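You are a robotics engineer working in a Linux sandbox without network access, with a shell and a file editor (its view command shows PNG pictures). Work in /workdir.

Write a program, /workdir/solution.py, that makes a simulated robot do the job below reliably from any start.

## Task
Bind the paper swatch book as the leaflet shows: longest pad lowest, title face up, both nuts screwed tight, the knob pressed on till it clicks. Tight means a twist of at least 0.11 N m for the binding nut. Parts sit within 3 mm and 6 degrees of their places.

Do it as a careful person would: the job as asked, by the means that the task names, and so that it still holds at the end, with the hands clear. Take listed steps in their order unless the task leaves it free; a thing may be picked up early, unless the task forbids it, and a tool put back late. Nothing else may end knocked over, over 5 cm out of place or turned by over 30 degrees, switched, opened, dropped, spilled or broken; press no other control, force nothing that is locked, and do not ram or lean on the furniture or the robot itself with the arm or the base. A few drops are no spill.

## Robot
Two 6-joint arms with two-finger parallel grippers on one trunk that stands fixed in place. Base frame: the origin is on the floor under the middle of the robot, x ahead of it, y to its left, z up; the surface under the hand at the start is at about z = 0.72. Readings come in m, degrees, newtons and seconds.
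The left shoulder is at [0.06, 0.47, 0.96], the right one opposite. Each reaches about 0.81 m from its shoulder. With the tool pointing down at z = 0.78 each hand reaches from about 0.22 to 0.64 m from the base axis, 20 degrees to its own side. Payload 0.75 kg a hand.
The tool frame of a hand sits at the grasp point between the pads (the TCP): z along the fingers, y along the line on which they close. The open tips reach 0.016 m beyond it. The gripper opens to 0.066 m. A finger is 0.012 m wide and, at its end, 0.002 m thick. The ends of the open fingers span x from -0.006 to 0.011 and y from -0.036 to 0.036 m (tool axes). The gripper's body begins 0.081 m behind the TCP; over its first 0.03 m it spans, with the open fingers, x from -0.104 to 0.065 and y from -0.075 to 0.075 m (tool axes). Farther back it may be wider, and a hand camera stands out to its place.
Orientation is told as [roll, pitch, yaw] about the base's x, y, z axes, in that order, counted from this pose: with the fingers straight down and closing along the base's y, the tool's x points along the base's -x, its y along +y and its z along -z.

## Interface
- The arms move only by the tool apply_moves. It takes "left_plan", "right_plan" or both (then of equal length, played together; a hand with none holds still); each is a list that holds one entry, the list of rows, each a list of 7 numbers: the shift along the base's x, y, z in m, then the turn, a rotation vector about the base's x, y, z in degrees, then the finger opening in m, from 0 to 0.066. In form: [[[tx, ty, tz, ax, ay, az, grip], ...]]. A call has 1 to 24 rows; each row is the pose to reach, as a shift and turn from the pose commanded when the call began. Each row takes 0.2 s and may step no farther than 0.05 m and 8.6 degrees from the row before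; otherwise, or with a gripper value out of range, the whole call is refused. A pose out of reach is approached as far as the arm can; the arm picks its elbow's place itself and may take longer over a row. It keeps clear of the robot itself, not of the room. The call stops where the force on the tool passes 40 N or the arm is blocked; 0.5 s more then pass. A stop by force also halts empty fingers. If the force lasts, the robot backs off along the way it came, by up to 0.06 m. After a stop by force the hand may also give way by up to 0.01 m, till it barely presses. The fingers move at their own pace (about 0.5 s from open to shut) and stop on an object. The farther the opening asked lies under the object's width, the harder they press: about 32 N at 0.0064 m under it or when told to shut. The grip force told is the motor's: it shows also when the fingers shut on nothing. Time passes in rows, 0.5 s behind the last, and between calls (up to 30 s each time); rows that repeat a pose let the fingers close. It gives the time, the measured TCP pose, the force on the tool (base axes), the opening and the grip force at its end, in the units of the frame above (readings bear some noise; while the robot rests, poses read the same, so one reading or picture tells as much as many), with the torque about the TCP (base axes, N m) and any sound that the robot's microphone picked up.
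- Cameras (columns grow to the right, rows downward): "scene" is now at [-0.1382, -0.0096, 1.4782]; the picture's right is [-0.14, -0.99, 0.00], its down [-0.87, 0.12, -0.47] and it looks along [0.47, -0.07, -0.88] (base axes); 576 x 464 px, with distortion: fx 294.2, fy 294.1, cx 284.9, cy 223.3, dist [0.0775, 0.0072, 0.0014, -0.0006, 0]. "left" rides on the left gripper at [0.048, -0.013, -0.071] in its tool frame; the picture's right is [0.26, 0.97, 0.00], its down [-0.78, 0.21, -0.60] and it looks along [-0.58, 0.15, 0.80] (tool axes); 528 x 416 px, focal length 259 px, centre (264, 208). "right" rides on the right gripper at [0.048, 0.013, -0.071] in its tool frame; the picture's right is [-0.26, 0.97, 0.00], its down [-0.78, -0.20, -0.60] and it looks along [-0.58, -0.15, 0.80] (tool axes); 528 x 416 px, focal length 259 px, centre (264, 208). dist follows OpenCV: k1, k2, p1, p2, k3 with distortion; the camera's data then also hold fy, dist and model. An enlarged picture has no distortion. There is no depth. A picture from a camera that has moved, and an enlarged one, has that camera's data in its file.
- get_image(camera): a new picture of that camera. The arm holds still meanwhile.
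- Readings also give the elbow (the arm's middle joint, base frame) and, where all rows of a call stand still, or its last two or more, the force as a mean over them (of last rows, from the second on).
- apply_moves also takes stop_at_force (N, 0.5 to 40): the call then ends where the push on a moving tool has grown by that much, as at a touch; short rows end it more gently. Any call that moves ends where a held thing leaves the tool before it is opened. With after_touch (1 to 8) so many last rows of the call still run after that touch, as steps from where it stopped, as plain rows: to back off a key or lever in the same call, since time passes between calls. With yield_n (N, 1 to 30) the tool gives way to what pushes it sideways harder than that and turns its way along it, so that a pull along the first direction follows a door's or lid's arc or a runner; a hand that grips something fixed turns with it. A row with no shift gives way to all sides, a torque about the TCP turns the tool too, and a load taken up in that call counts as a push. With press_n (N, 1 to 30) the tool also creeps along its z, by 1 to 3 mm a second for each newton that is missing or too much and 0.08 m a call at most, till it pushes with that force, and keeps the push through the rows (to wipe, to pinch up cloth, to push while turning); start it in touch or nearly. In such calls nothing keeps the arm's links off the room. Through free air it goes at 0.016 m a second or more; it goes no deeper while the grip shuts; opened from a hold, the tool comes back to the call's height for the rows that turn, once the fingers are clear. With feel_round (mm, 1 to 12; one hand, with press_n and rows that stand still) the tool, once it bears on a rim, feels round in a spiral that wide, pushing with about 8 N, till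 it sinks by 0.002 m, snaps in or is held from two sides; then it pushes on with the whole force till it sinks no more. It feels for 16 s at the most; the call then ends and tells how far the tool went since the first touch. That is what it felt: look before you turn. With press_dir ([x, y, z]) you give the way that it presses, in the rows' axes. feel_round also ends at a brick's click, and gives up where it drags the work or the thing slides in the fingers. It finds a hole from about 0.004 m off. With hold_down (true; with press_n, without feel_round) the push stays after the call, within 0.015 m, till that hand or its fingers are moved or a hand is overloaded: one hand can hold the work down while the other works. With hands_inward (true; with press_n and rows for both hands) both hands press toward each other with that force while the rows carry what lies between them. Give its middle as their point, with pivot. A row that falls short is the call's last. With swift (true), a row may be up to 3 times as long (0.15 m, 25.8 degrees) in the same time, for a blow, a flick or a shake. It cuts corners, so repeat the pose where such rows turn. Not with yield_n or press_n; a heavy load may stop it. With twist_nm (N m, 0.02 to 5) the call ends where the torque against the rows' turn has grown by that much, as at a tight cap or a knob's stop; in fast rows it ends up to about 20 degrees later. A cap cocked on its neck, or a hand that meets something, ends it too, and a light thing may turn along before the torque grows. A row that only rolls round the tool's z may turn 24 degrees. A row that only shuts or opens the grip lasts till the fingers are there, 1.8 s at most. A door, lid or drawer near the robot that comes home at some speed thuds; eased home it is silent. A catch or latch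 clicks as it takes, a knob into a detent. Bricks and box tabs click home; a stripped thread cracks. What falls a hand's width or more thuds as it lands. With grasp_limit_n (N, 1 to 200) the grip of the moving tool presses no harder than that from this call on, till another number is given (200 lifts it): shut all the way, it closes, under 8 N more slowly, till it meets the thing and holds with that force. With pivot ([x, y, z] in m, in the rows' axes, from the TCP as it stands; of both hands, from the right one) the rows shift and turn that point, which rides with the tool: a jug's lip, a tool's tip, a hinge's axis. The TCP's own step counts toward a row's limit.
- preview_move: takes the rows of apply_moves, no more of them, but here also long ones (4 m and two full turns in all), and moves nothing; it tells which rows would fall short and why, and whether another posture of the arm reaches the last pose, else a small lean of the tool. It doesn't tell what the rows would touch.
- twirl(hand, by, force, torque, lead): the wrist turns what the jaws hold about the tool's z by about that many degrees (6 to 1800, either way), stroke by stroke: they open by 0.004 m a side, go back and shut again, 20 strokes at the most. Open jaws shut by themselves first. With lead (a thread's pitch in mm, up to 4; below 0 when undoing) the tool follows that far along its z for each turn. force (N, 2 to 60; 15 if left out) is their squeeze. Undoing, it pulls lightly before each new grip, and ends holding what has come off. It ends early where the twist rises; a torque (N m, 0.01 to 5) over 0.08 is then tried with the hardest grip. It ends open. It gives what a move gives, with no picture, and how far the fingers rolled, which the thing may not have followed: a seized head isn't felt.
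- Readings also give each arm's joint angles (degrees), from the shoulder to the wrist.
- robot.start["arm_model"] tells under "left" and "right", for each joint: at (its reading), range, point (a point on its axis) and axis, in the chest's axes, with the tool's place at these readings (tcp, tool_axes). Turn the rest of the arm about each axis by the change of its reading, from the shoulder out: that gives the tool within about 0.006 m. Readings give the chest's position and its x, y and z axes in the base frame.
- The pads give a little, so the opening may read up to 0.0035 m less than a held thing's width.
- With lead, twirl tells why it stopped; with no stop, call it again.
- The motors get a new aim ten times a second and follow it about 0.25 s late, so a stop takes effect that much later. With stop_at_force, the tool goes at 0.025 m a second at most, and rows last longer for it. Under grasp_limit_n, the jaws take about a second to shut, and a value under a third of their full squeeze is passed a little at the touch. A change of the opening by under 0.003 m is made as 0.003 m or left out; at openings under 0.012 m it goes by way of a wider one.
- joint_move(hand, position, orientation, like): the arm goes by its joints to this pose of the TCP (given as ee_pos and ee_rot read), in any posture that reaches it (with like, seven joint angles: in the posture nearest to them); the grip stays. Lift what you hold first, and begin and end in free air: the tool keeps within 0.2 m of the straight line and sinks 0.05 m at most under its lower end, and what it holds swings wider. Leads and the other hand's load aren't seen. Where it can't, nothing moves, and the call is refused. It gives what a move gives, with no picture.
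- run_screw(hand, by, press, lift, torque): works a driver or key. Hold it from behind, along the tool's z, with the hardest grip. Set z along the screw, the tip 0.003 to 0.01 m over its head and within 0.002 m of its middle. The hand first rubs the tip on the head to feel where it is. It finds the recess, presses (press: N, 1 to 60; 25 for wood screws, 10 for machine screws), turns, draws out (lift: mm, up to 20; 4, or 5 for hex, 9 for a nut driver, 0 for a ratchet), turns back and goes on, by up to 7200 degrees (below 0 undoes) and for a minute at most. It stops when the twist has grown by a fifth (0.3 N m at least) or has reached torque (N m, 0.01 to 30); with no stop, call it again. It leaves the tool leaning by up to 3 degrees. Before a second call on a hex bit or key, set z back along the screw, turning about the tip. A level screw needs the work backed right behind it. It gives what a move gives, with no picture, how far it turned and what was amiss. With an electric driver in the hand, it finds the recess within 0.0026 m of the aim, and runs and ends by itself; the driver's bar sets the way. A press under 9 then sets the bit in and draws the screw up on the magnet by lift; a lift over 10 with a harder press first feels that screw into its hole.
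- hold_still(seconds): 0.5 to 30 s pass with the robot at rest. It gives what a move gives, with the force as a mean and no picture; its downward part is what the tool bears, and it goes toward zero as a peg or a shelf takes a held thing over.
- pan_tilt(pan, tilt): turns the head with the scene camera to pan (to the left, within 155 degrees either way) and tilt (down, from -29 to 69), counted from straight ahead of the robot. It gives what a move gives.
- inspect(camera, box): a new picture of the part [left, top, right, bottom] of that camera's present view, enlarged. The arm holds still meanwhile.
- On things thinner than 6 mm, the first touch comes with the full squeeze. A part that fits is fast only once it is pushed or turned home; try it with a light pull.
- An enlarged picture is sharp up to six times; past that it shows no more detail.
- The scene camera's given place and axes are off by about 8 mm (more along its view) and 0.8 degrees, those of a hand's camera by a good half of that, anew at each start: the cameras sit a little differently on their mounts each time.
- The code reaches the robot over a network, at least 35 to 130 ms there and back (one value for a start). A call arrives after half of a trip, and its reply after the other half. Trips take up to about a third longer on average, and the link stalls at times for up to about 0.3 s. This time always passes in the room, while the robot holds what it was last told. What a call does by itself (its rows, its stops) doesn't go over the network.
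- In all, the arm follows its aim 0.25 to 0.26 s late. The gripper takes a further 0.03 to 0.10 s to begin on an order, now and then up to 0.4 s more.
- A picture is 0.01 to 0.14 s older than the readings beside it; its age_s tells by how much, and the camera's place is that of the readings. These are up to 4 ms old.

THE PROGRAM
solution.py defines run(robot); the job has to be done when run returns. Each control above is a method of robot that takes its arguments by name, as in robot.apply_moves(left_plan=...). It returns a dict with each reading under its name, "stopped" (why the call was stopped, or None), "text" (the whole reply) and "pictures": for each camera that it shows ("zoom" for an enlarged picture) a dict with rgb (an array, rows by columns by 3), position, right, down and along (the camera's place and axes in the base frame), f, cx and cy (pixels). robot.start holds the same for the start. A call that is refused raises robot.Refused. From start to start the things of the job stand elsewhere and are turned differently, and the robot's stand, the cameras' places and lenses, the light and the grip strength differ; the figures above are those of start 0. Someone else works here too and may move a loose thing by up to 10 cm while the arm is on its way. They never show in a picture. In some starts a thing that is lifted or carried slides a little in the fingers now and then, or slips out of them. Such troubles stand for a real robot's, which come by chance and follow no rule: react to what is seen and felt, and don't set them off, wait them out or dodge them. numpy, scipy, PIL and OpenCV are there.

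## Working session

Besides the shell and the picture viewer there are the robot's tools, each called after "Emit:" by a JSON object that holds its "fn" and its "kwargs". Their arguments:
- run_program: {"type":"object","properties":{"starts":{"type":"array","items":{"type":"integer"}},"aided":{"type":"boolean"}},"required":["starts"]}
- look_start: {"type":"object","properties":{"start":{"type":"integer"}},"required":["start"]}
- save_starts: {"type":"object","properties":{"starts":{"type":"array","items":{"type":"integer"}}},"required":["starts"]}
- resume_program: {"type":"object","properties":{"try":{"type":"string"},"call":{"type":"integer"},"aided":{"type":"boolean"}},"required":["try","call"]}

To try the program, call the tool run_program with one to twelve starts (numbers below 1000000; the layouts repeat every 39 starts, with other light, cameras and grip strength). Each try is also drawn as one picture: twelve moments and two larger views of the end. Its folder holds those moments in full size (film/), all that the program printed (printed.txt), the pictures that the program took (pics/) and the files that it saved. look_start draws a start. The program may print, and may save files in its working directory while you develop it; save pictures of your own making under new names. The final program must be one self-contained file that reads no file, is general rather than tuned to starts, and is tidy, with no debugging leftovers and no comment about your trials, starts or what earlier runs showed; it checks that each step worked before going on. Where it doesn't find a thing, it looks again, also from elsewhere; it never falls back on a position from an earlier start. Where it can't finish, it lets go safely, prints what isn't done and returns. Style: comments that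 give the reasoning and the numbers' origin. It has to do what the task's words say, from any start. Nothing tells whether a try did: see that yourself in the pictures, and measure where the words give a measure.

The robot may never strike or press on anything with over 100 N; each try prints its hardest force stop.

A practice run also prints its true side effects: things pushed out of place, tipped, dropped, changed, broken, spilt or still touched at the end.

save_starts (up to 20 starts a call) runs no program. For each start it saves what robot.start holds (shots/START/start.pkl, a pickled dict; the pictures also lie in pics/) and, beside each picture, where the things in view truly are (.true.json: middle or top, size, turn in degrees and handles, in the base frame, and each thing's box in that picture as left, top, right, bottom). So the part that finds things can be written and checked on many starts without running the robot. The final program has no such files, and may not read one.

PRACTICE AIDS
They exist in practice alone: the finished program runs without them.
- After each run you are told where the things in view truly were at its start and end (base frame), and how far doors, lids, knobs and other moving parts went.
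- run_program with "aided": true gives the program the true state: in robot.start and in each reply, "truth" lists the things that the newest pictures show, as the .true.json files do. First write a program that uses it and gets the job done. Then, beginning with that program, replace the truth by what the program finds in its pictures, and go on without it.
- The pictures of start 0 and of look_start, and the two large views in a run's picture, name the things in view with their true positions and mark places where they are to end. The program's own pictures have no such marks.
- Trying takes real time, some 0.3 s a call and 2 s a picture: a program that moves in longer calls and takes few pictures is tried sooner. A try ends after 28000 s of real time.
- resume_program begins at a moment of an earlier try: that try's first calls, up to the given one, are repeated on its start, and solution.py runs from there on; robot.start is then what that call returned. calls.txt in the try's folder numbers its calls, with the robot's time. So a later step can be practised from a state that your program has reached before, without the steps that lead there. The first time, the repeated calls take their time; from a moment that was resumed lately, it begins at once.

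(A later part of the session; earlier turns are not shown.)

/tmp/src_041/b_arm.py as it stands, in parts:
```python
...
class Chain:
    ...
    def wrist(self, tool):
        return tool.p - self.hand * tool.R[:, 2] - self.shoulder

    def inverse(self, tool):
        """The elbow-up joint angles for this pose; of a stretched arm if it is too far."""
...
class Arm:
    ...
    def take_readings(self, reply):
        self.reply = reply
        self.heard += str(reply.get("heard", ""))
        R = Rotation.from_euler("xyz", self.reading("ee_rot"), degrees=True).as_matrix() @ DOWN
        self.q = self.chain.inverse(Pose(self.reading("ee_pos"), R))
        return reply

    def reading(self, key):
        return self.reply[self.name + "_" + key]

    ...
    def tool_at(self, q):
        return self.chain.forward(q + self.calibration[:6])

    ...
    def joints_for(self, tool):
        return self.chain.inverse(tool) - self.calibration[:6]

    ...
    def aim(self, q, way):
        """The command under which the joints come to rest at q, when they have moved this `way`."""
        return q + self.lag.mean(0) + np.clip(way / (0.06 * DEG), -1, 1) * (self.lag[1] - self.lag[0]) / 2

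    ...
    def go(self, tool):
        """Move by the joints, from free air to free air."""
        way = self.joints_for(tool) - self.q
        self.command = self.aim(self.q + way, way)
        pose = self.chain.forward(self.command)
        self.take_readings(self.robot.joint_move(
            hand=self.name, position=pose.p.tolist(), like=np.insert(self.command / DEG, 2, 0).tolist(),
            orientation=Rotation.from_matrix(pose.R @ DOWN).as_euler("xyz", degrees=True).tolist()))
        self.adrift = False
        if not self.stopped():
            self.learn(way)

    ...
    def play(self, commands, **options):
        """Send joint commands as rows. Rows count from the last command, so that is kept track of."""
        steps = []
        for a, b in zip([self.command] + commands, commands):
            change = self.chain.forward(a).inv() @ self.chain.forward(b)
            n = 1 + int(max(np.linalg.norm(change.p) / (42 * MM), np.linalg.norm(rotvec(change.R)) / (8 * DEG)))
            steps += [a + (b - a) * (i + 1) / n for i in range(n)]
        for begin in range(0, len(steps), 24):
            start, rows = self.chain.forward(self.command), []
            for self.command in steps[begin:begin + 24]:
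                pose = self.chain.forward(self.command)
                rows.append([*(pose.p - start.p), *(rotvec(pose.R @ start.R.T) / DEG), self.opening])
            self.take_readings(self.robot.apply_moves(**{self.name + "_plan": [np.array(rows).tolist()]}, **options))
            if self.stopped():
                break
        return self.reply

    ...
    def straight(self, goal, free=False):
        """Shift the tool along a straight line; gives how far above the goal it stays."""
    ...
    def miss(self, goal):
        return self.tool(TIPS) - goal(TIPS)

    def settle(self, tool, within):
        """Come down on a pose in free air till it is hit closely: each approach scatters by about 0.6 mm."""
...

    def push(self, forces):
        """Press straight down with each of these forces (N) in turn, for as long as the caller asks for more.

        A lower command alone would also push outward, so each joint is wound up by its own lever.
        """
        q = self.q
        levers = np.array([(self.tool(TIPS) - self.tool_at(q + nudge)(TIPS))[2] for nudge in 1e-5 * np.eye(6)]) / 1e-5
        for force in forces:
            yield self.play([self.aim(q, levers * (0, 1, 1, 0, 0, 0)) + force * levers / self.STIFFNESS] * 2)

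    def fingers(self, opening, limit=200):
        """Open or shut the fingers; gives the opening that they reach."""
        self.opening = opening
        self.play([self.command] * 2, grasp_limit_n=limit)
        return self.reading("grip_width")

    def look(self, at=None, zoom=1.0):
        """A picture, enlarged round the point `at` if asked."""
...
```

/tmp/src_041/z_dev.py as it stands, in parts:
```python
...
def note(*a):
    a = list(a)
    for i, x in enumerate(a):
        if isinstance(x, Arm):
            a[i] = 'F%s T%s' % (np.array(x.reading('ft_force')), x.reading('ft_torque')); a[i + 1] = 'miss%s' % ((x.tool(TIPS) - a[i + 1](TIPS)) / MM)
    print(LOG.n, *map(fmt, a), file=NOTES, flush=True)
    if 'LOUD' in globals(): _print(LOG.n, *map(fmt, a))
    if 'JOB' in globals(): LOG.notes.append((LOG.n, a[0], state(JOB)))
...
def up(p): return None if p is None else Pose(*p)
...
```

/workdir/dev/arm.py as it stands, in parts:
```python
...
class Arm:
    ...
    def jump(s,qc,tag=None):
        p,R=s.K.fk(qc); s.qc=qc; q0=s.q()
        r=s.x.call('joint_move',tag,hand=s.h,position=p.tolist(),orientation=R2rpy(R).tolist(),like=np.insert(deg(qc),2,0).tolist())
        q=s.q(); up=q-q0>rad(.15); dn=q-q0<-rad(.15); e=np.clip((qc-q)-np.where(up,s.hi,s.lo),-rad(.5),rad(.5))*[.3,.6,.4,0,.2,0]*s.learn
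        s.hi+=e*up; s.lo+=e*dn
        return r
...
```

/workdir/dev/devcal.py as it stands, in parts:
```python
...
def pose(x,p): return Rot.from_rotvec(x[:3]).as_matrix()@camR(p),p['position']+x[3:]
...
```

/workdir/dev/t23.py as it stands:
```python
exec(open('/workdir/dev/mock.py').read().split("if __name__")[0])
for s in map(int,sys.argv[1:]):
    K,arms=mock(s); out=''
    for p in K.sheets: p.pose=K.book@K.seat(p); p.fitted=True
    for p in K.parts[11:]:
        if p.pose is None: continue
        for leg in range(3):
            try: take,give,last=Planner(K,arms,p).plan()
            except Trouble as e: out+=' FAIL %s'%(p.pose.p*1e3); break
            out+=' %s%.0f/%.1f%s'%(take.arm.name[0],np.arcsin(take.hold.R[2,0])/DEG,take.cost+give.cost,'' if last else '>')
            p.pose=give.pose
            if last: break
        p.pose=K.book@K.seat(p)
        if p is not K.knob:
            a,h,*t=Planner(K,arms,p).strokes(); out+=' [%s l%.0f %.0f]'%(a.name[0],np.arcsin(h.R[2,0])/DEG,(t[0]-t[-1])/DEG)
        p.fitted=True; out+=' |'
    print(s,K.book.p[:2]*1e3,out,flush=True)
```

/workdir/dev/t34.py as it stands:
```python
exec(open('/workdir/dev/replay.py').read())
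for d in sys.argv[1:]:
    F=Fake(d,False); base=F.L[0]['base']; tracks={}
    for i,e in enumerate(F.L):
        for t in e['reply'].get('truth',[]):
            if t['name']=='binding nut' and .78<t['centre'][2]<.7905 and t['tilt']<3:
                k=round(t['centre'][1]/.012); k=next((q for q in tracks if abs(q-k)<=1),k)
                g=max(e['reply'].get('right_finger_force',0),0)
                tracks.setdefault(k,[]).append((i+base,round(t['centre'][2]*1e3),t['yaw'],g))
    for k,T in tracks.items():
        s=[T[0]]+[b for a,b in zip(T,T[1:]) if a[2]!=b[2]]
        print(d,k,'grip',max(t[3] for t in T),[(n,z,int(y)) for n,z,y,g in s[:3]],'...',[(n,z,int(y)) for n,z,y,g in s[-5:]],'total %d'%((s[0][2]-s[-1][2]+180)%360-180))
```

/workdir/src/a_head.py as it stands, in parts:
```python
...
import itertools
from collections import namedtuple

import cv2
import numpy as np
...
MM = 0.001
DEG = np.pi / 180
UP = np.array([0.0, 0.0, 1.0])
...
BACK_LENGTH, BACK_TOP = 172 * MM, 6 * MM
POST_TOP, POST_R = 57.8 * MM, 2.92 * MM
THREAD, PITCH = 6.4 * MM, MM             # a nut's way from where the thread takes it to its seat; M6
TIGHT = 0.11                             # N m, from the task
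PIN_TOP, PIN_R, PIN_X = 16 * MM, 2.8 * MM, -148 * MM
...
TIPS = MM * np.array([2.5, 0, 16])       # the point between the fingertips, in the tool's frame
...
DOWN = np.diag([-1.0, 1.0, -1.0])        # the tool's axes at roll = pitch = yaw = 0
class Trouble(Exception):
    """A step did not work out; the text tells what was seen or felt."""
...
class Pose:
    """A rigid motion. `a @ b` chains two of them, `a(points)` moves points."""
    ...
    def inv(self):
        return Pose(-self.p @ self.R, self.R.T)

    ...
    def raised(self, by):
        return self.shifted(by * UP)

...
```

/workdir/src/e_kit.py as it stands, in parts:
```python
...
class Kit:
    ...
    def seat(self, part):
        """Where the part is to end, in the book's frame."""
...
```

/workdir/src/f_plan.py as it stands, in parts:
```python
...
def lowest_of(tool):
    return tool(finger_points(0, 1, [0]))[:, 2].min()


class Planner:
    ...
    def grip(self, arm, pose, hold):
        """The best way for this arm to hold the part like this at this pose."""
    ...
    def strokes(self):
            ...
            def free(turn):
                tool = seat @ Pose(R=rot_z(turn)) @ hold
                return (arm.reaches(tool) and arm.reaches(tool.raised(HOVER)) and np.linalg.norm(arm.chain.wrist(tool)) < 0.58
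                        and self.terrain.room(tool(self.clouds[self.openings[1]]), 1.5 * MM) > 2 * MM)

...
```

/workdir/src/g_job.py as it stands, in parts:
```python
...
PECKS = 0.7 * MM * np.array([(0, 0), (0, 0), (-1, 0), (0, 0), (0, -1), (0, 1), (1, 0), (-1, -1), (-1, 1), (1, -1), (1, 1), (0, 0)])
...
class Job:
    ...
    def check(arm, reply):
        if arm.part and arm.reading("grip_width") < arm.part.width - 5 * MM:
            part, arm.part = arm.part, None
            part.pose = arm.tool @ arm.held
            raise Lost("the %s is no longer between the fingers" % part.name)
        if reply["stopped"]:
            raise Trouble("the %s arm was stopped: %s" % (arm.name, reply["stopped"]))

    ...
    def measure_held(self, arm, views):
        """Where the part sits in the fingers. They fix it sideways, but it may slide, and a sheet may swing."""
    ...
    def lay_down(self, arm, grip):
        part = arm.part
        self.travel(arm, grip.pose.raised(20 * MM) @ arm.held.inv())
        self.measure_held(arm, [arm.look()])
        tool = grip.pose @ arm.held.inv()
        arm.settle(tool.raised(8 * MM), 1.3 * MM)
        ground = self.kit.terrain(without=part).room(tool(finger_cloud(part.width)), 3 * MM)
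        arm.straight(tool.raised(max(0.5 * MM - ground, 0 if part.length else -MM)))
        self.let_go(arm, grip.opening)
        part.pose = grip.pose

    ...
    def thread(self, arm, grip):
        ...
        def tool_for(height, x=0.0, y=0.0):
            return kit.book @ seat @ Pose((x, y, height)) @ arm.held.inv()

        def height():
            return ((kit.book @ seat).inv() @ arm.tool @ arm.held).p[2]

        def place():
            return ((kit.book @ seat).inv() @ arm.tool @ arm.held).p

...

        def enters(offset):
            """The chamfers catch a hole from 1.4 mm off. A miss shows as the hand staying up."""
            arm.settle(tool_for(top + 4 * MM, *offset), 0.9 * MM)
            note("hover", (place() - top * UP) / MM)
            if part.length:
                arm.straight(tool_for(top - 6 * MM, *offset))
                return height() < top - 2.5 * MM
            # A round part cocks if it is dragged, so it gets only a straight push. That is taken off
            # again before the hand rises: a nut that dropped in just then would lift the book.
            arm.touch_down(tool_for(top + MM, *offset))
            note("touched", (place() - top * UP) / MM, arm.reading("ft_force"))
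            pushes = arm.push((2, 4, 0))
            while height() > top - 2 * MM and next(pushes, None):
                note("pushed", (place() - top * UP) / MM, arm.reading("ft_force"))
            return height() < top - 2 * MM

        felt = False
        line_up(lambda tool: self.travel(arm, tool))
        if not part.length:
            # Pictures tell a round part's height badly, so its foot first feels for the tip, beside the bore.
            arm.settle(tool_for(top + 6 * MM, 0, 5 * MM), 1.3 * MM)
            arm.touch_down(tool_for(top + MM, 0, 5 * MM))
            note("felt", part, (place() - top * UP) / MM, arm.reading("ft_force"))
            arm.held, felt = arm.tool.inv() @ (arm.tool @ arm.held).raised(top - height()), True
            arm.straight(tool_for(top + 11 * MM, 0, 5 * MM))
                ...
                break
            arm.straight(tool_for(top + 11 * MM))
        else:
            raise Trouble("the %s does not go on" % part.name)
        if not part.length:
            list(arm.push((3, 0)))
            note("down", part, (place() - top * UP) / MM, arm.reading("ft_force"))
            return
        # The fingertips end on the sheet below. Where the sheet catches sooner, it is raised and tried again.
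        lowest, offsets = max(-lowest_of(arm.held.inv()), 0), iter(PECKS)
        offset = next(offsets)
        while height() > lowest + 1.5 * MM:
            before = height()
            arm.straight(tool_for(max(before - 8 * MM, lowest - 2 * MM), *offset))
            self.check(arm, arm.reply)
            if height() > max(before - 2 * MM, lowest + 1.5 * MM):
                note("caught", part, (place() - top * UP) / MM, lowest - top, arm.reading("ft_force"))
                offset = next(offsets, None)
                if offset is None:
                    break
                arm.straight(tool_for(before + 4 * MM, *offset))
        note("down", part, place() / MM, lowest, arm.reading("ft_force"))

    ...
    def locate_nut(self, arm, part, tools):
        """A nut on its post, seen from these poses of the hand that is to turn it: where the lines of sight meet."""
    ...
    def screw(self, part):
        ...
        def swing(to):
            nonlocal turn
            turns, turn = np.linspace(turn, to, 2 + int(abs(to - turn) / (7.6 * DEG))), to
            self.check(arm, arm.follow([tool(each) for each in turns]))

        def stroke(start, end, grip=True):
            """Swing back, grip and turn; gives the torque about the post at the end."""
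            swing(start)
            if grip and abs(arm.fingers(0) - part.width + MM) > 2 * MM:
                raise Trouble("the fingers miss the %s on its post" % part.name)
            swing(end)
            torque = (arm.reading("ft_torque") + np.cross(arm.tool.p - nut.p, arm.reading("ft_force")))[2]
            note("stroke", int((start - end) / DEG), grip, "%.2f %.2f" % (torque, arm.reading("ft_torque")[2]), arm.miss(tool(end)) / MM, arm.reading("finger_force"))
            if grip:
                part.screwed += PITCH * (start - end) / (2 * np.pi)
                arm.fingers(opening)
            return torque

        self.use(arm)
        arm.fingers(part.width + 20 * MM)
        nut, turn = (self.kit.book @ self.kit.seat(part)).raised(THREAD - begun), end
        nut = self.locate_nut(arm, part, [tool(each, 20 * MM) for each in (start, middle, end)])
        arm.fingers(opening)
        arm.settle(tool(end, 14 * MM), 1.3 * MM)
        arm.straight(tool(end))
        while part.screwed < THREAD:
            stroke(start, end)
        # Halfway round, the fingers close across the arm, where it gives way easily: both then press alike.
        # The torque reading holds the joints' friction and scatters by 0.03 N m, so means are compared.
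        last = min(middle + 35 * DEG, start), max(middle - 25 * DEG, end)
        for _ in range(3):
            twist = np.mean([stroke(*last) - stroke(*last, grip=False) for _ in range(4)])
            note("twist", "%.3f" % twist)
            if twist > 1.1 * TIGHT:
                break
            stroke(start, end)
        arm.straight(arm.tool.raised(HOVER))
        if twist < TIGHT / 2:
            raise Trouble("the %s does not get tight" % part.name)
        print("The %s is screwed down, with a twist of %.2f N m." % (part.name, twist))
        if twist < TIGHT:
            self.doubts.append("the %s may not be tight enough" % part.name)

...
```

```bash
cd /workdir; sed -n 1,168p runs/041_start36/notes.txt | grep -E "plan|caught|down|seated|book" | cut -c1-150 | awk 'BEGIN{c=0} /caught/{c++; if(c<=3)print; next} {c=0; print}' | tail -48
```

```text
135 caught 134 mm [ 1.3  1.2 -41.9] -44.0mm [-10.1, -12.9, 7.5]
147 down 134 mm [1.2 1.2 5.3] 3.9mm [-12.1, -14.4, 8.7]
150 seated 134 mm 0.84 [1.1 0.6 2.9|2.7 0.3 -0.2]
150 plan 126 mm r(432,-339,739 y-1|x-4 h0 l30 lo-2.5 o66 c1.0) r(517,-32,742 y-1|x-4 h0 l30 lo-2.5 o66 c0.2)
167 book 126 mm [517.7 -31.3 725.4|0.0 -0.0 -1.1] 0.94 1.00
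204 down 126 mm [0.8 0.8 4.1] 2.8mm [2.2, 5.3, 5.3]
207 seated 126 mm 0.97 [0.3 -0.2 2.3|0.7 -0.3 -0.1]
207 plan 118 mm l(431,280,739 y-0|x-19 h0 l40 lo-2.5 o66 c0.0) l(518,-31,747 y-1|x-19 h0 l40 lo-2.5 o66 c1.1)
227 book 118 mm [516.5 -28.7 726.3|0.0 -0.0 -0.6] 0.87 0.80
245 caught 118 mm [ 0.8 -0.8 -12.8] -38.2mm [-5.3, 5.9, 9.1]
248 down 118 mm [-1.  0.3 3.2] 1.9mm [-8.0, 11.5, 4.0]
251 seated 118 mm 0.99 [-0.7 0.1 0.7|-0.3 -0.6 0.2]
251 plan 110 mm l(422,104,739 y-0|x-19 h0 l35 lo-2.5 o66 c0.0) l(517,-29,751 y-1|x-19 h0 l35 lo-2.5 o66 c1.4)
265 book 110 mm [515.6 -29.0 726.1|0.0 -0.0 -0.6] 0.86 0.92
278 down 110 mm [ 0.7 -0.3 5. ] 3.6mm [-7.3, 11.5, 4.0]
281 seated 110 mm 0.96 [0.7 0.7 1.6|-0.2 -0.7 0.9]
281 plan 102 mm r(410,-251,739 y-1|x-4 h0 l30 lo-2.5 o66 c0.0) r(516,-29,755 y-1|x-4 h0 l30 lo-2.5 o66 c0.2)
299 book 102 mm [517.2 -31.5 725.3|0.0 -0.0 -0.9] 0.91 1.00
307 down 102 mm [1.2 1.2 3.3] 2.0mm [-0.9, -0.2, 8.0]
310 seated 102 mm 0.84 [1.0 0.4 3.5|3.2 0.2 0.1]
310 plan 94 mm  l(594,279,739 y-0|x-19 h0 l35 lo-2.5 o66 c1.0) l(517,-32,758 y-1|x-19 h0 l35 lo-2.5 o66 c1.5)
327 book 94 mm  [516.2 -27.8 723.8|0.0 -0.0 -0.4] 0.94 0.91
337 caught 94 mm  [ 1.1 -1.3 -22. ] -25.7mm [-11.0, 15.0, 7.7]
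339 caught 94 mm  [ 0.8 -1.5 -21.9] -25.7mm [-4.7, 4.2, 6.4]
341 caught 94 mm  [ -0.2 -1.5 -21.9] -25.7mm [-7.1, 10.9, 6.4]
359 down 94 mm  [ 0.5 -1.5 5.8] 2.7mm [-8.9, 14.2, 6.5]
362 seated 94 mm  0.93 [0.4 -1.5 3.6|-1.0 -1.0 0.7]
362 plan 86 mm  l(594,103,739 y-1|x-4 h0 l40 lo-2.5 o66 c0.0) l(516,-28,761 y-0|x-4 h0 l40 lo-2.5 o66 c1.4)
382 book 86 mm  [516.5 -29.1 725.3|0.0 -0.0 -0.7] 0.94 0.91
389 caught 86 mm  [ 0.7 -0.2 -21.9] -24.1mm [-1.9, 1.0, 6.1]
392 caught 86 mm  [ 0.8 -1. -21.8] -24.1mm [4.8, -9.8, -2.8]
394 caught 86 mm  [ 0.7 -1.3 -21.5] -24.1mm [-7.9, 9.3, 5.1]
410 down 86 mm  [ 0.6 -0.4 1.7] 0.4mm [5.4, -10.4, 5.0]
413 seated 86 mm  1.00 [0.6 -0.6 1.9|-0.1 -0.5 -0.1]
413 plan 78 mm  r(588,-254,739 y-1|x-4 h0 l30 lo-2.5 o66 c0.0) r(517,-29,766 y-1|x-4 h0 l30 lo-2.5 o66 c0.2)
429 book 78 mm  [517.8 -32.3 725.4|0.0 -0.0 -1.0] 0.88 1.00
442 down 78 mm  [0.9 0.9 3.8] 2.8mm [1.8, 4.7, 6.6]
445 seated 78 mm  1.00 [-0.1 0.2 2.9|0.9 -0.6 1.2]
445 plan front  r(590,-166,739 y-1|x-5 h0 l30 lo-1.0 o66 c0.0) r(518,-32,770 y-1|x-5 h0 l30 lo-1.0 o66 c0.2)
458 book front  [517.8 -32.1 725.5|0.0 -0.0 -1.0] 0.85 1.00
468 caught front  [ 0.6  1. -14.2] -15.9mm [-3.9, -5.0, 5.1]
471 caught front  [ 0.7  1.2 -14.1] -15.9mm [-2.5, -2.0, 5.9]
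474 caught front  [ 0.  1. -14.1] -15.9mm [-2.6, -2.4, 6.1]
495 down front  [0.8 1.5 2.2] 0.8mm [-7.0, -7.6, 7.2]
498 seated front  1.00 [-0.1 1.0 2.7|0.3 -2.4 -0.7]
498 plan spine  l(575,191,739 y-0|x-1 h0 l40 lo0.0 o66 c0.0) l(518,-32,773 y-1|x-1 h0 l40 lo0.0 o66 c1.6)
523 book spine  [516.5 -28.6 725.6|0.0 -0.0 -0.7] 0.91 0.99
543 down spine  [ 1. -0.8 10.5] 9.3mm [6.5, -13.3, 2.2]
```

```bash
cd /workdir; python3 - <<'E'
p='/workdir/src/b_arm.py'; s=open(p).read()
s=s.replace('''    def push(self, forces):
        """Press straight down with each of these forces (N) in turn, for as long as the caller asks for more.

        A lower command alone would also push outward, so each joint is wound up by its own lever.
        """
        q = self.q
        levers = np.array([(self.tool(TIPS) - self.tool_at(q + nudge)(TIPS))[2] for nudge in 1e-5 * np.eye(6)]) / 1e-5
        for force in forces:
''','''    def levers(self):
        """How far the fingertips sink for each radian of each joint."""
        return np.array([(self.tool(TIPS) - self.tool_at(self.q + nudge)(TIPS))[2] for nudge in 1e-5 * np.eye(6)]) / 1e-5

    def nod(self, depth):
        """The turn of the shoulder joint alone that lowers the fingertips by this much."""
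        return np.eye(6)[1] * depth / self.levers()[1]

    def dip(self, depth):
        """Sink by the shoulder alone. That keeps the aim: in short moves the other joints stick, then jump."""
        way = self.nod(depth)
        self.play([self.aim(self.q + way * share, way) for share in (0.5, 1)])

    def push(self, forces):
        """Press straight down with each of these forces (N) in turn, for as long as the caller asks for more.

        A lower command alone would also push outward, so each joint is wound up by its own lever.
        """
        q, levers = self.q, self.levers()
        for force in forces:
''')
s=s.replace('''        self.take_readings(self.robot.joint_move(
            hand=self.name, position=pose.p.tolist(), like=np.insert(self.command / DEG, 2, 0).tolist(),
            orientation=Rotation.from_matrix(pose.R @ DOWN).as_euler("xyz", degrees=True).tolist()))
''','''        self.order("joint_move", hand=self.name, position=pose.p.tolist(), like=np.insert(self.command / DEG, 2, 0).tolist(),
                   orientation=Rotation.from_matrix(pose.R @ DOWN).as_euler("xyz", degrees=True).tolist())
''')
s=s.replace('''            self.take_readings(self.robot.apply_moves(**{self.name + "_plan": [np.array(rows).tolist()]}, **options))
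''','''            self.order("apply_moves", **{self.name + "_plan": [np.array(rows).tolist()]}, **options)
''')
s=s.replace('''    def reading(self, key):''','''    def order(self, control, **arguments):
        try:
            self.take_readings(getattr(self.robot, control)(**arguments))
        except self.robot.Refused as refusal:
            self.command, self.adrift = self.aim(self.q, np.zeros(6)), True
            raise Trouble("the %s arm refused a move (%s)" % (self.name, refusal))

    def reading(self, key):''')
s=s.replace('''        self.q = self.chain.inverse(Pose(self.reading("ee_pos"), R))
        return reply
''','''        self.q = self.chain.inverse(Pose(self.reading("ee_pos"), R))
''')
open(p,'w').write(s)

p='/workdir/src/g_job.py'; s=open(p).read()
a=s.index("        def enters(offset):"); b=s.index("        felt = False")
s=s[:a]+'''        def enters(offset):
            """The chamfers catch a hole from 1.4 mm off. A miss shows as the hand staying up."""
            arm.settle(arm.tool_at(arm.joints_for(tool_for(top, *offset)) - arm.nod(4 * MM)), 0.9 * MM)
            note("hover", (place() - top * UP) / MM, arm.miss(arm.tool_at(arm.joints_for(tool_for(top, *offset)) - arm.nod(4 * MM))) / MM)
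            arm.dip(height() - top + (5.5 * MM if part.length else 3.5 * MM))
            note("touched", (place() - top * UP) / MM, arm.reading("ft_force"))
            # A straight push helps it over the chamfer. It is taken off again before the hand rises:
            # a nut that dropped into its thread just then would lift the book.
            pushes = arm.push((3, 5, 0))
            while height() > top - 2.3 * MM and next(pushes, None):
                note("pushed", (place() - top * UP) / MM, arm.reading("ft_force"))
            return height() < top - 2.3 * MM

'''+s[b:]
a=s.index("        # The fingertips end on the sheet below."); b=s.index('        note("down", part, place() / MM')
s=s[:a]+'''        # The fingertips end on the sheet below. Where the sheet stops sooner, mostly on the posts' shoulder,
        # it is raised and tried again. Heights are good to 4 mm, but near that shoulder less has to do.
        lowest, offsets = max(-lowest_of(arm.held.inv()), 0), iter(PECKS[:8])
        down, offset = lowest + np.clip((top - SHOULDER - lowest) / 2, 1.5 * MM, 4 * MM), next(offsets)
        while offset is not None and height() > lowest + MM:
            before = height()
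            arm.straight(tool_for(max(before - 8 * MM, lowest - 2 * MM), *offset))
            self.check(arm, arm.reply)
            if height() < down:
                break
            if height() > before - 2 * MM:
                note("caught", part, (place() - top * UP) / MM, lowest - top, arm.reading("ft_force"))
                offset = next(offsets, None)
                if offset is not None:
                    arm.straight(tool_for(before + 4 * MM, *offset))
'''+s[b:]
s=s.replace('''            swing(start)
            if grip and''','''            swing(start)
            if abs(arm.miss(tool(start))[2]) > 2.5 * MM:
                arm.straight(tool(start))
            if grip and''')
s=s.replace('''        nut, turn = (self.kit.book @ self.kit.seat(part)).raised(THREAD - begun), end
        nut = self.locate_nut(arm, part, [tool(each, 20 * MM) for each in (start, middle, end)])
        arm.fingers(opening)
        arm.settle(tool(end, 14 * MM), 1.3 * MM)
        arm.straight(tool(end))
''','''        nut, turn = (self.kit.book @ self.kit.seat(part)).raised(THREAD - begun), middle
        nut = self.locate_nut(arm, part, [tool(each, 20 * MM) for each in (start, end, middle)])
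        arm.fingers(opening)
        arm.settle(tool(middle, 14 * MM), 1.3 * MM)
        arm.straight(tool(middle))
''')
s=s.replace('''        for _ in range(3):
            twist = np.mean([stroke(*last) - stroke(*last, grip=False) for _ in range(4)])
            note("twist", "%.3f" % twist)
            if twist > 1.1 * TIGHT:
                break
            stroke(start, end)
''','''        twist = 0
        for _ in range(3):
            stroke(start, end)
            twist = max(twist, np.mean([stroke(*last) - stroke(*last, grip=False) for _ in range(4)]))
            note("twist", "%.3f" % twist)
            if twist > 1.1 * TIGHT:
                break
''')
s=s.replace("        while part.screwed < THREAD:\n","        while part.screwed < THREAD - PITCH / 4:\n")
s=s.replace('''        self.measure_held(arm, [arm.look()])
        tool = grip.pose @ arm.held.inv()''','''        with suppress(Trouble):                              # unseen, it still has to be put down
            self.measure_held(arm, [arm.look()])
        tool = grip.pose @ arm.held.inv()''')
open(p,'w').write(s)
p='/workdir/src/a_head.py'; s=open(p).read()
s=s.replace("from collections import namedtuple\n","from collections import namedtuple\nfrom contextlib import suppress\n")
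s=s.replace("POST_TOP, POST_R = 57.8 * MM, 2.92 * MM\n","POST_TOP, POST_R = 57.8 * MM, 2.92 * MM\nSHOULDER = 12 * MM                       # under a post's tip, where its thread ends\n")
open(p,'w').write(s)
p='/workdir/src/f_plan.py'; s=open(p).read()
s=s.replace("np.linalg.norm(arm.chain.wrist(tool)) < 0.58","np.linalg.norm(arm.chain.wrist(tool)) < 0.568")
open(p,'w').write(s)
E
python3 dev/t23.py 36 31 20 8; ./build.sh
```

```text
36 [514. -25.]  l40/3.6 [r l-35 90] | r35/1.1 [r l-30 105] |
31 [514. -75.]  r40/4.7> r20/0.0 [r l-30 120] | r20/0.0 [r l-25 135] | r20/0.0 |
20 [514. -25.]  r25/0.2 [r l-35 90] | l35/0.2 [r l-30 105] | r20/0.0 |
8 [464. -75.]  l30/0.2 [r l-15 150] | r20/0.0 [r l0 165] | r35/4.5 |
1646 solution.py
```

Emit:
{"fn": "run_program", "kwargs": {"starts": [2,3,4,6,7,12], "aided": true}}

```text
start 2: the program ran to its end; ended at 1789 s after 1021 calls; force stops 0; side effects: none; picture: runs/043_start2/film.png
truly, at the start (base frame, m): swatch pad middle [0.341, 0.147, 0.741], turned -90.0 degrees; swatch pad middle [0.337, -0.209, 0.741], turned -90.0 degrees; swatch pad middle [0.333, -0.385, 0.741], turned -90.0 degrees; swatch pad middle [0.329, 0.235, 0.741], turned -90.0 degrees; swatch pad middle [0.325, 0.059, 0.741], turned -90.0 degrees; swatch pad middle [0.321, -0.297, 0.741], turned -90.0 degrees; swatch pad middle [0.503, 0.235, 0.741], turned -90.0 degrees; swatch pad middle [0.507, 0.059, 0.741], turned -90.0 degrees; swatch pad middle [0.511, -0.297, 0.741], turned -90.0 degrees; front cover middle [0.516, -0.209, 0.74], turned -90.0 degrees; spine strip middle [0.52, 0.147, 0.74], turned -90.0 degrees; binding nut middle [0.444, -0.341, 0.735], turned 75.0 degrees; binding nut middle [0.579, 0.124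, 0.726], turned 89.0 degrees; posted back cover middle [0.39, -0.075, 0.758], turned -90.0 degrees; swatch kit board middle [0.41, -0.075, 0.729], turned -90.0 degrees
truly, at the end (base frame, m): swatch pad middle [0.405, -0.076, 0.737], turned -89.0 degrees; swatch pad middle [0.409, -0.075, 0.741], turned -90.0 degrees; swatch pad middle [0.413, -0.074, 0.745], turned -90.0 degrees; swatch pad middle [0.417, -0.074, 0.749], turned -90.0 degrees; swatch pad middle [0.421, -0.075, 0.753], turned -90.0 degrees; swatch pad middle [0.425, -0.074, 0.757], turned -90.0 degrees; swatch pad middle [0.429, -0.075, 0.761], turned -90.0 degrees; swatch pad middle [0.433, -0.075, 0.765], turned -90.0 degrees; pull knob middle [0.317, -0.074, 0.744], turned -122.0 degrees; posted back cover middle [0.39, -0.075, 0.758], turned -90.0 degrees; swatch kit board middle [0.41, -0.075, 0.729], turned -90.0 degrees
truly, parts that move: embossing roller carrier plate slides from 0 (shut) to 250 (open) mm: 0 at the start, 0 to 0 on the way, 0 at the end
The first nut is screwed down, with a twist of 0.12 N m.
The second nut is screwed down, with a twist of 0.11 N m.
the knob is not seen in the fingers; trying again
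the knob is not seen in the fingers; trying again
the knob is not seen in the fingers; trying again
1018 HEARD snap
The swatch book is bound.
cpu 56

start 3: the program ran to its end; ended at 1558 s after 982 calls; force stops 0; side effects: none; picture: runs/043_start3/film.png
truly, at the start (base frame, m): swatch pad middle [0.391, 0.197, 0.741], turned -90.0 degrees; swatch pad middle [0.387, -0.159, 0.741], turned -90.0 degrees; swatch pad middle [0.383, -0.335, 0.741], turned -90.0 degrees; swatch pad middle [0.379, 0.285, 0.741], turned -90.0 degrees; swatch pad middle [0.375, 0.109, 0.741], turned -90.0 degrees; swatch pad middle [0.371, -0.247, 0.741], turned -90.0 degrees; swatch pad middle [0.553, 0.285, 0.741], turned -90.0 degrees; swatch pad middle [0.557, 0.109, 0.741], turned -90.0 degrees; swatch pad middle [0.561, -0.247, 0.741], turned -90.0 degrees; front cover middle [0.566, -0.159, 0.74], turned -90.0 degrees; spine strip middle [0.57, 0.197, 0.74], turned -90.0 degrees; binding nut middle [0.482, -0.11, 0.735], turned 52.0 degrees; binding nut middle [0.516, 0.165, 0.735], turned 178.0 degrees; pull knob middle [0.557, -0.363, 0.737], turned 165.0 degrees; folded blue t-shirt middle [0.34, -0.797, 0.751], turned -89.0 degrees; round stamp middle [0.51, -0.72, 0.736], turned -90.0 degrees
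truly, at the end (base frame, m): swatch pad middle [0.454, -0.025, 0.737], turned -90.0 degrees; swatch pad middle [0.458, -0.024, 0.741], turned -91.0 degrees; swatch pad middle [0.462, -0.024, 0.745], turned -90.0 degrees; swatch pad middle [0.466, -0.025, 0.749], turned -91.0 degrees; swatch pad middle [0.47, -0.024, 0.753], turned -91.0 degrees; swatch pad middle [0.474, -0.025, 0.757], turned -90.0 degrees; swatch pad middle [0.478, -0.025, 0.761], turned -90.0 degrees; swatch pad middle [0.482, -0.025, 0.765], turned -91.0 degrees; swatch pad middle [0.486, -0.024, 0.769], turned -91.0 degrees; front cover middle [0.491, -0.024, 0.772], turned -91.0 degrees; spine strip middle [0.513, -0.025, 0.775], turned -91.0 degrees; binding nut middle [0.514, -0.01, 0.783], turned 110.0 degrees; binding nut middle [0.513, -0.04, 0.783], turned -142.0 degrees; pull knob middle [0.367, -0.024, 0.744], turned -29.0 degrees; folded blue t-shirt middle [0.34, -0.797, 0.751], turned -89.0 degrees
the front cover hangs on the posts; trying again
The first nut is screwed down, with a twist of 0.13 N m.
The second nut is screwed down, with a twist of 0.18 N m.
the knob is not seen in the fingers; trying again
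980 HEARD snap
The swatch book is bound.
cpu 39

start 4: the program ran to its end; ended at 1617 s after 905 calls; force stops 0; side effects: none; picture: runs/043_start4/film.png
truly, at the start (base frame, m): swatch pad middle [0.341, 0.147, 0.741], turned -90.0 degrees; swatch pad middle [0.337, -0.209, 0.741], turned -90.0 degrees; swatch pad middle [0.333, -0.385, 0.741], turned -90.0 degrees; swatch pad middle [0.329, 0.235, 0.741], turned -90.0 degrees; swatch pad middle [0.325, 0.059, 0.741], turned -90.0 degrees; swatch pad middle [0.321, -0.297, 0.741], turned -90.0 degrees; swatch pad middle [0.503, 0.235, 0.741], turned -90.0 degrees; swatch pad middle [0.507, 0.059, 0.741], turned -90.0 degrees; swatch pad middle [0.511, -0.297, 0.741], turned -90.0 degrees; front cover middle [0.516, -0.209, 0.74], turned -90.0 degrees; spine strip middle [0.52, 0.147, 0.74], turned -90.0 degrees; binding nut middle [0.576, 0.197, 0.726], turned -23.0 degrees; binding nut middle [0.633, -0.105, 0.726], turned -40.0 degrees; posted back cover middle [0.39, -0.075, 0.758], turned -90.0 degrees; swatch kit board middle [0.41, -0.075, 0.729], turned -90.0 degrees
truly, at the end (base frame, m): swatch pad middle [0.406, -0.076, 0.737], turned -90.0 degrees; swatch pad middle [0.41, -0.075, 0.741], turned -90.0 degrees; swatch pad middle [0.414, -0.075, 0.745], turned -90.0 degrees; swatch pad middle [0.418, -0.075, 0.749], turned -90.0 degrees; swatch pad middle [0.422, -0.075, 0.753], turned -90.0 degrees; swatch pad middle [0.426, -0.075, 0.757], turned -91.0 degrees; swatch pad middle [0.43, -0.075, 0.761], turned -91.0 degrees; swatch pad middle [0.434, -0.074, 0.765], turned -91.0 degrees; swatch pad middle [0.437, -0.074, 0.769], turned -91.0 degrees; front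 cover middle [0.442, -0.074, 0.772], turned -92.0 degrees; spine strip middle [0.464, -0.076, 0.775], turned -92.0 degrees; binding nut middle [0.464, -0.06, 0.783], turned -91.0 degrees; pull knob middle [0.317, -0.075, 0.744], turned 176.0 degrees; posted back cover middle [0.39, -0.075, 0.758], turned -90.0 degrees; swatch kit board middle [0.41, -0.075, 0.729], turned -90.0 degrees
truly, parts that move: embossing roller carrier plate slides from 0 (shut) to 250 (open) mm: 0 at the start, 0 to 0 on the way, 0 at the end
The first nut is screwed down, with a twist of 0.06 N m.
the place for the second nut is not seen; trying again
The second nut is screwed down, with a twist of 0.21 N m.
902 HEARD snap
Not done: the first nut may not be tight enough.
cpu 60

start 6: the program ran to its end; ended at 708 s after 492 calls; force stops 0; side effects: none; picture: runs/043_start6/film.png
truly, at the start (base frame, m): swatch pad middle [0.341, 0.097, 0.741], turned -90.0 degrees; swatch pad middle [0.337, -0.259, 0.741], turned -90.0 degrees; swatch pad middle [0.333, -0.435, 0.741], turned -90.0 degrees; swatch pad middle [0.329, 0.185, 0.741], turned -90.0 degrees; swatch pad middle [0.325, 0.009, 0.741], turned -90.0 degrees; swatch pad middle [0.321, -0.347, 0.741], turned -90.0 degrees; swatch pad middle [0.503, 0.185, 0.741], turned -90.0 degrees; swatch pad middle [0.507, 0.009, 0.741], turned -90.0 degrees; swatch pad middle [0.511, -0.347, 0.741], turned -90.0 degrees; front cover middle [0.516, -0.259, 0.74], turned -90.0 degrees; spine strip middle [0.52, 0.097, 0.74], turned -90.0 degrees; binding nut middle [0.587, 0.009, 0.726], turned -114.0 degrees; binding nut middle [0.58, -0.196, 0.726], turned -124.0 degrees; pull knob middle [0.426,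 -0.457, 0.737], turned 123.0 degrees; posted back cover middle [0.39, -0.125, 0.758], turned -90.0 degrees; swatch kit board middle [0.41, -0.125, 0.729], turned -90.0 degrees
truly, at the end (base frame, m): swatch pad middle [0.406, -0.124, 0.737], turned -90.0 degrees; swatch pad middle [0.41, -0.125, 0.741], turned -90.0 degrees; swatch pad middle [0.414, -0.124, 0.745], turned -90.0 degrees; swatch pad middle [0.417, -0.124, 0.749], turned -90.0 degrees; swatch pad middle [0.421, -0.124, 0.752], turned -90.0 degrees; swatch pad middle [0.425, -0.125, 0.756], turned -89.0 degrees; swatch pad middle [0.429, -0.126, 0.76], turned -89.0 degrees; swatch pad middle [0.433, -0.126, 0.764], turned -88.0 degrees; swatch pad middle [0.437, -0.126, 0.768], turned -88.0 degrees; front cover middle [0.442, -0.125, 0.772], turned -88.0 degrees; spine strip middle [0.465, -0.125, 0.775], turned -89.0 degrees; binding nut middle [0.464, -0.109, 0.789], turned -130.0 degrees; pull knob middle [0.426, -0.457, 0.737], turned 123.0 degrees; posted back cover middle [0.39, -0.124, 0.758], turned -90.0 degrees; swatch kit board middle [0.41, -0.125, 0.729], turned -90.0 degrees
truly, parts that move: embossing roller carrier plate slides from 0 (shut) to 250 (open) mm: 0 at the start, 0 to 0 on the way, 0 at the end
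Stopped: no way found to turn the first nut.
Not done: the first nut is not fitted, the second nut is not fitted, the knob is not fitted.
cpu 46

start 7: the program ran to its end; ended at 1007 s after 626 calls; force stops 0; side effects: none; picture: runs/043_start7/film.png
truly, at the start (base frame, m): swatch pad middle [0.341, 0.147, 0.741], turned -90.0 degrees; swatch pad middle [0.337, -0.209, 0.741], turned -90.0 degrees; swatch pad middle [0.333, -0.385, 0.741], turned -90.0 degrees; swatch pad middle [0.329, 0.235, 0.741], turned -90.0 degrees; swatch pad middle [0.325, 0.059, 0.741], turned -90.0 degrees; swatch pad middle [0.321, -0.297, 0.741], turned -90.0 degrees; swatch pad middle [0.503, 0.235, 0.741], turned -90.0 degrees; swatch pad middle [0.507, 0.059, 0.741], turned -90.0 degrees; swatch pad middle [0.511, -0.297, 0.741], turned -90.0 degrees; front cover middle [0.516, -0.209, 0.74], turned -90.0 degrees; spine strip middle [0.52, 0.147, 0.74], turned -90.0 degrees; binding nut middle [0.593, -0.136, 0.726], turned 177.0 degrees; binding nut middle [0.576, 0.201, 0.726], turned -105.0 degrees; pull knob middle [0.401, -0.137, 0.737], turned -14.0 degrees; posted back cover middle [0.39, -0.075, 0.758], turned -90.0 degrees; swatch kit board middle [0.41, -0.075, 0.729], turned -90.0 degrees
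truly, at the end (base frame, m): swatch pad middle [0.406, -0.074, 0.737], turned -90.0 degrees; swatch pad middle [0.41, -0.075, 0.741], turned -90.0 degrees; swatch pad middle [0.413, -0.076, 0.745], turned -89.0 degrees; swatch pad middle [0.417, -0.075, 0.749], turned -89.0 degrees; swatch pad middle [0.422, -0.074, 0.752], turned -90.0 degrees; swatch pad middle [0.426, -0.075, 0.756], turned -90.0 degrees; swatch pad middle [0.429, -0.073, 0.76], turned -92.0 degrees; swatch pad middle [0.434, -0.074, 0.764], turned -90.0 degrees; swatch pad middle [0.438, -0.074, 0.768], turned -91.0 degrees; front cover middle [0.443, -0.074, 0.772], turned -91.0 degrees; spine strip middle [0.463, -0.075, 0.785], turned 92.0 degrees; pull knob middle [0.401, -0.137, 0.737], turned -14.0 degrees; posted back cover middle [0.39, -0.074, 0.758], turned -90.0 degrees; swatch kit board middle [0.41, -0.075, 0.729], turned -90.0 degrees
truly, parts that move: embossing roller carrier plate slides from 0 (shut) to 250 (open) mm: 0 at the start, 0 to 0 on the way, 0 at the end
498 STOPPED in row 5 (right hand): the held thing left the tool; the comma
the spine strip is no longer between the fingers; trying again
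Stopped: the spine strip was not found.
Not done: the spine strip is not fitted, the first nut is not fitted, the second nut is not fitted, the knob is not fitted.
cpu 84

start 12: the program ran to its end; ended at 175 s after 112 calls; force stops 0; side effects: none; picture: runs/043_start12/film.png
truly, at the start (base frame, m): swatch pad middle [0.341, 0.147, 0.741], turned -90.0 degrees; swatch pad middle [0.337, -0.209, 0.741], turned -90.0 degrees; swatch pad middle [0.333, -0.385, 0.741], turned -90.0 degrees; swatch pad middle [0.329, 0.235, 0.741], turned -90.0 degrees; swatch pad middle [0.325, 0.059, 0.741], turned -90.0 degrees; swatch pad middle [0.321, -0.297, 0.741], turned -90.0 degrees; swatch pad middle [0.503, 0.235, 0.741], turned -90.0 degrees; swatch pad middle [0.507, 0.059, 0.741], turned -90.0 degrees; swatch pad middle [0.511, -0.297, 0.741], turned -90.0 degrees; front cover middle [0.516, -0.209, 0.74], turned -90.0 degrees; spine strip middle [0.52, 0.147, 0.74], turned -90.0 degrees; binding nut middle [0.498, 0.314, 0.726], turned -177.0 degrees; binding nut middle [0.473, 0.108, 0.735], turned 38.0 degrees; pull knob middle [0.577, -0.07, 0.728], turned -162.0 degrees; posted back cover middle [0.39, -0.075, 0.758], turned -90.0 degrees; swatch kit board middle [0.41, -0.075, 0.729], turned -90.0 degrees
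truly, at the end (base frame, m): swatch pad middle [0.405, -0.075, 0.737], turned -89.0 degrees; swatch pad middle [0.337, -0.209, 0.741], turned -90.0 degrees; swatch pad middle [0.333, -0.385, 0.741], turned -90.0 degrees; swatch pad middle [0.329, 0.235, 0.741], turned -90.0 degrees; swatch pad middle [0.325, 0.059, 0.741], turned -90.0 degrees; swatch pad middle [0.321, -0.297, 0.741], turned -90.0 degrees; swatch pad middle [0.503, 0.235, 0.741], turned -90.0 degrees; swatch pad middle [0.507, 0.059, 0.741], turned -90.0 degrees; swatch pad middle [0.511, -0.297, 0.741], turned -90.0 degrees; front cover middle [0.516, -0.209, 0.74], turned -90.0 degrees; spine strip middle [0.52, 0.147, 0.74], turned -90.0 degrees; binding nut middle [0.498, 0.314, 0.726], turned -177.0 degrees; posted back cover middle [0.39, -0.075, 0.758], turned -90.0 degrees; swatch kit board middle [0.41, -0.075, 0.729], turned -90.0 degrees
truly, parts that move: embossing roller carrier plate slides from 0 (shut) to 250 (open) mm: 0 at the start, 0 to 0 on the way, 0 at the end
Stopped: no way found to bring the 134 mm pad to its place.
Not done: the 134 mm pad is not fitted, the 126 mm pad is not fitted, the 118 mm pad is not fitted, the 110 mm pad is not fitted, the 102 mm pad is not fitted, the 94 mm pad is not fitted, the 86 mm pad is not fitted, the 78 mm pad is not fitted, the front cover is not fitted, the spine strip is not fitted, the first nut is not fitted, the second nut is not fitted, the knob is not fitted.
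cpu 30
```

```bash
cd /workdir; ls -l --time-style=full-iso runs/043*/log.pkl runs/043*/solution.py | awk '{print $7,$9}'
python3 dev/t34.py 043_start2 043_start3 043_start4 | sed 's/\[.*\]//'; for s in 2 3 4 6 7; do echo $s $(grep -E "entered|caught" runs/043_start$s/notes.txt | awk '{print substr($2,1,1) substr($3,1,3)}' | uniq -c | awk '{printf "%s:%s ",$2,$1}'); done
```

```text
21:26:58.387009806 runs/043_start12/log.pkl
21:23:11.743001522 runs/043_start12/solution.py
22:09:00.291101979 runs/043_start2/log.pkl
21:23:11.341334498 runs/043_start2/solution.py
22:07:44.695099216 runs/043_start3/log.pkl
21:23:21.871083501 runs/043_start3/solution.py
22:06:26.411096355 runs/043_start4/log.pkl
21:23:22.081349548 runs/043_start4/solution.py
21:36:32.751030798 runs/043_start6/log.pkl
21:23:10.901976215 runs/043_start6/solution.py
21:41:47.471042301 runs/043_start7/log.pkl
21:23:11.126720941 runs/043_start7/solution.py
043_start2 -5 grip 32.6  total 6
043_start2 -8 grip 32.6  total 11
043_start3 -1 grip 33.7  total 23
043_start3 -3 grip 33.6  total 14
043_start4 -5 grip 33.8  total 9
043_start4 -8 grip 33.8  total 12
2 e142:1 e134:1 c134:1 e126:1 c126:1 e118:1 c118:1 e110:1 c110:3 e102:1 c102:1 e94:1 c94:1 e86:1 e78:1 efro:1 espi:1 efir:1 esec:1 ekno:2
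3 e142:1 e134:1 e126:1 e118:1 e110:1 c110:1 e102:1 c102:1 e94:1 c94:4 e86:1 c86:3 e78:1 efro:1 cfro:1 efro:1 espi:1 cspi:8 efir:2 esec:1 ekno:1
4 e142:1 e134:1 c134:1 e126:1 e118:1 e110:2 c110:3 e102:1 c102:2 e94:1 c94:2 e86:1 c86:1 e78:1 c78:1 efro:1 espi:1 efir:1 esec:1 ekno:2
6 e142:1 e134:1 c134:1 e126:1 e118:1 e110:1 c110:3 e102:1 e94:1 e86:1 c86:1 e78:1 efro:1 cfro:2 espi:1 efir:1
7 e142:1 e134:1 e126:1 c126:1 e118:1 e110:1 c110:1 e102:1 c102:1 e94:1 e86:1 c86:1 e78:1 c78:2 efro:1 cfro:1 espi:1
```

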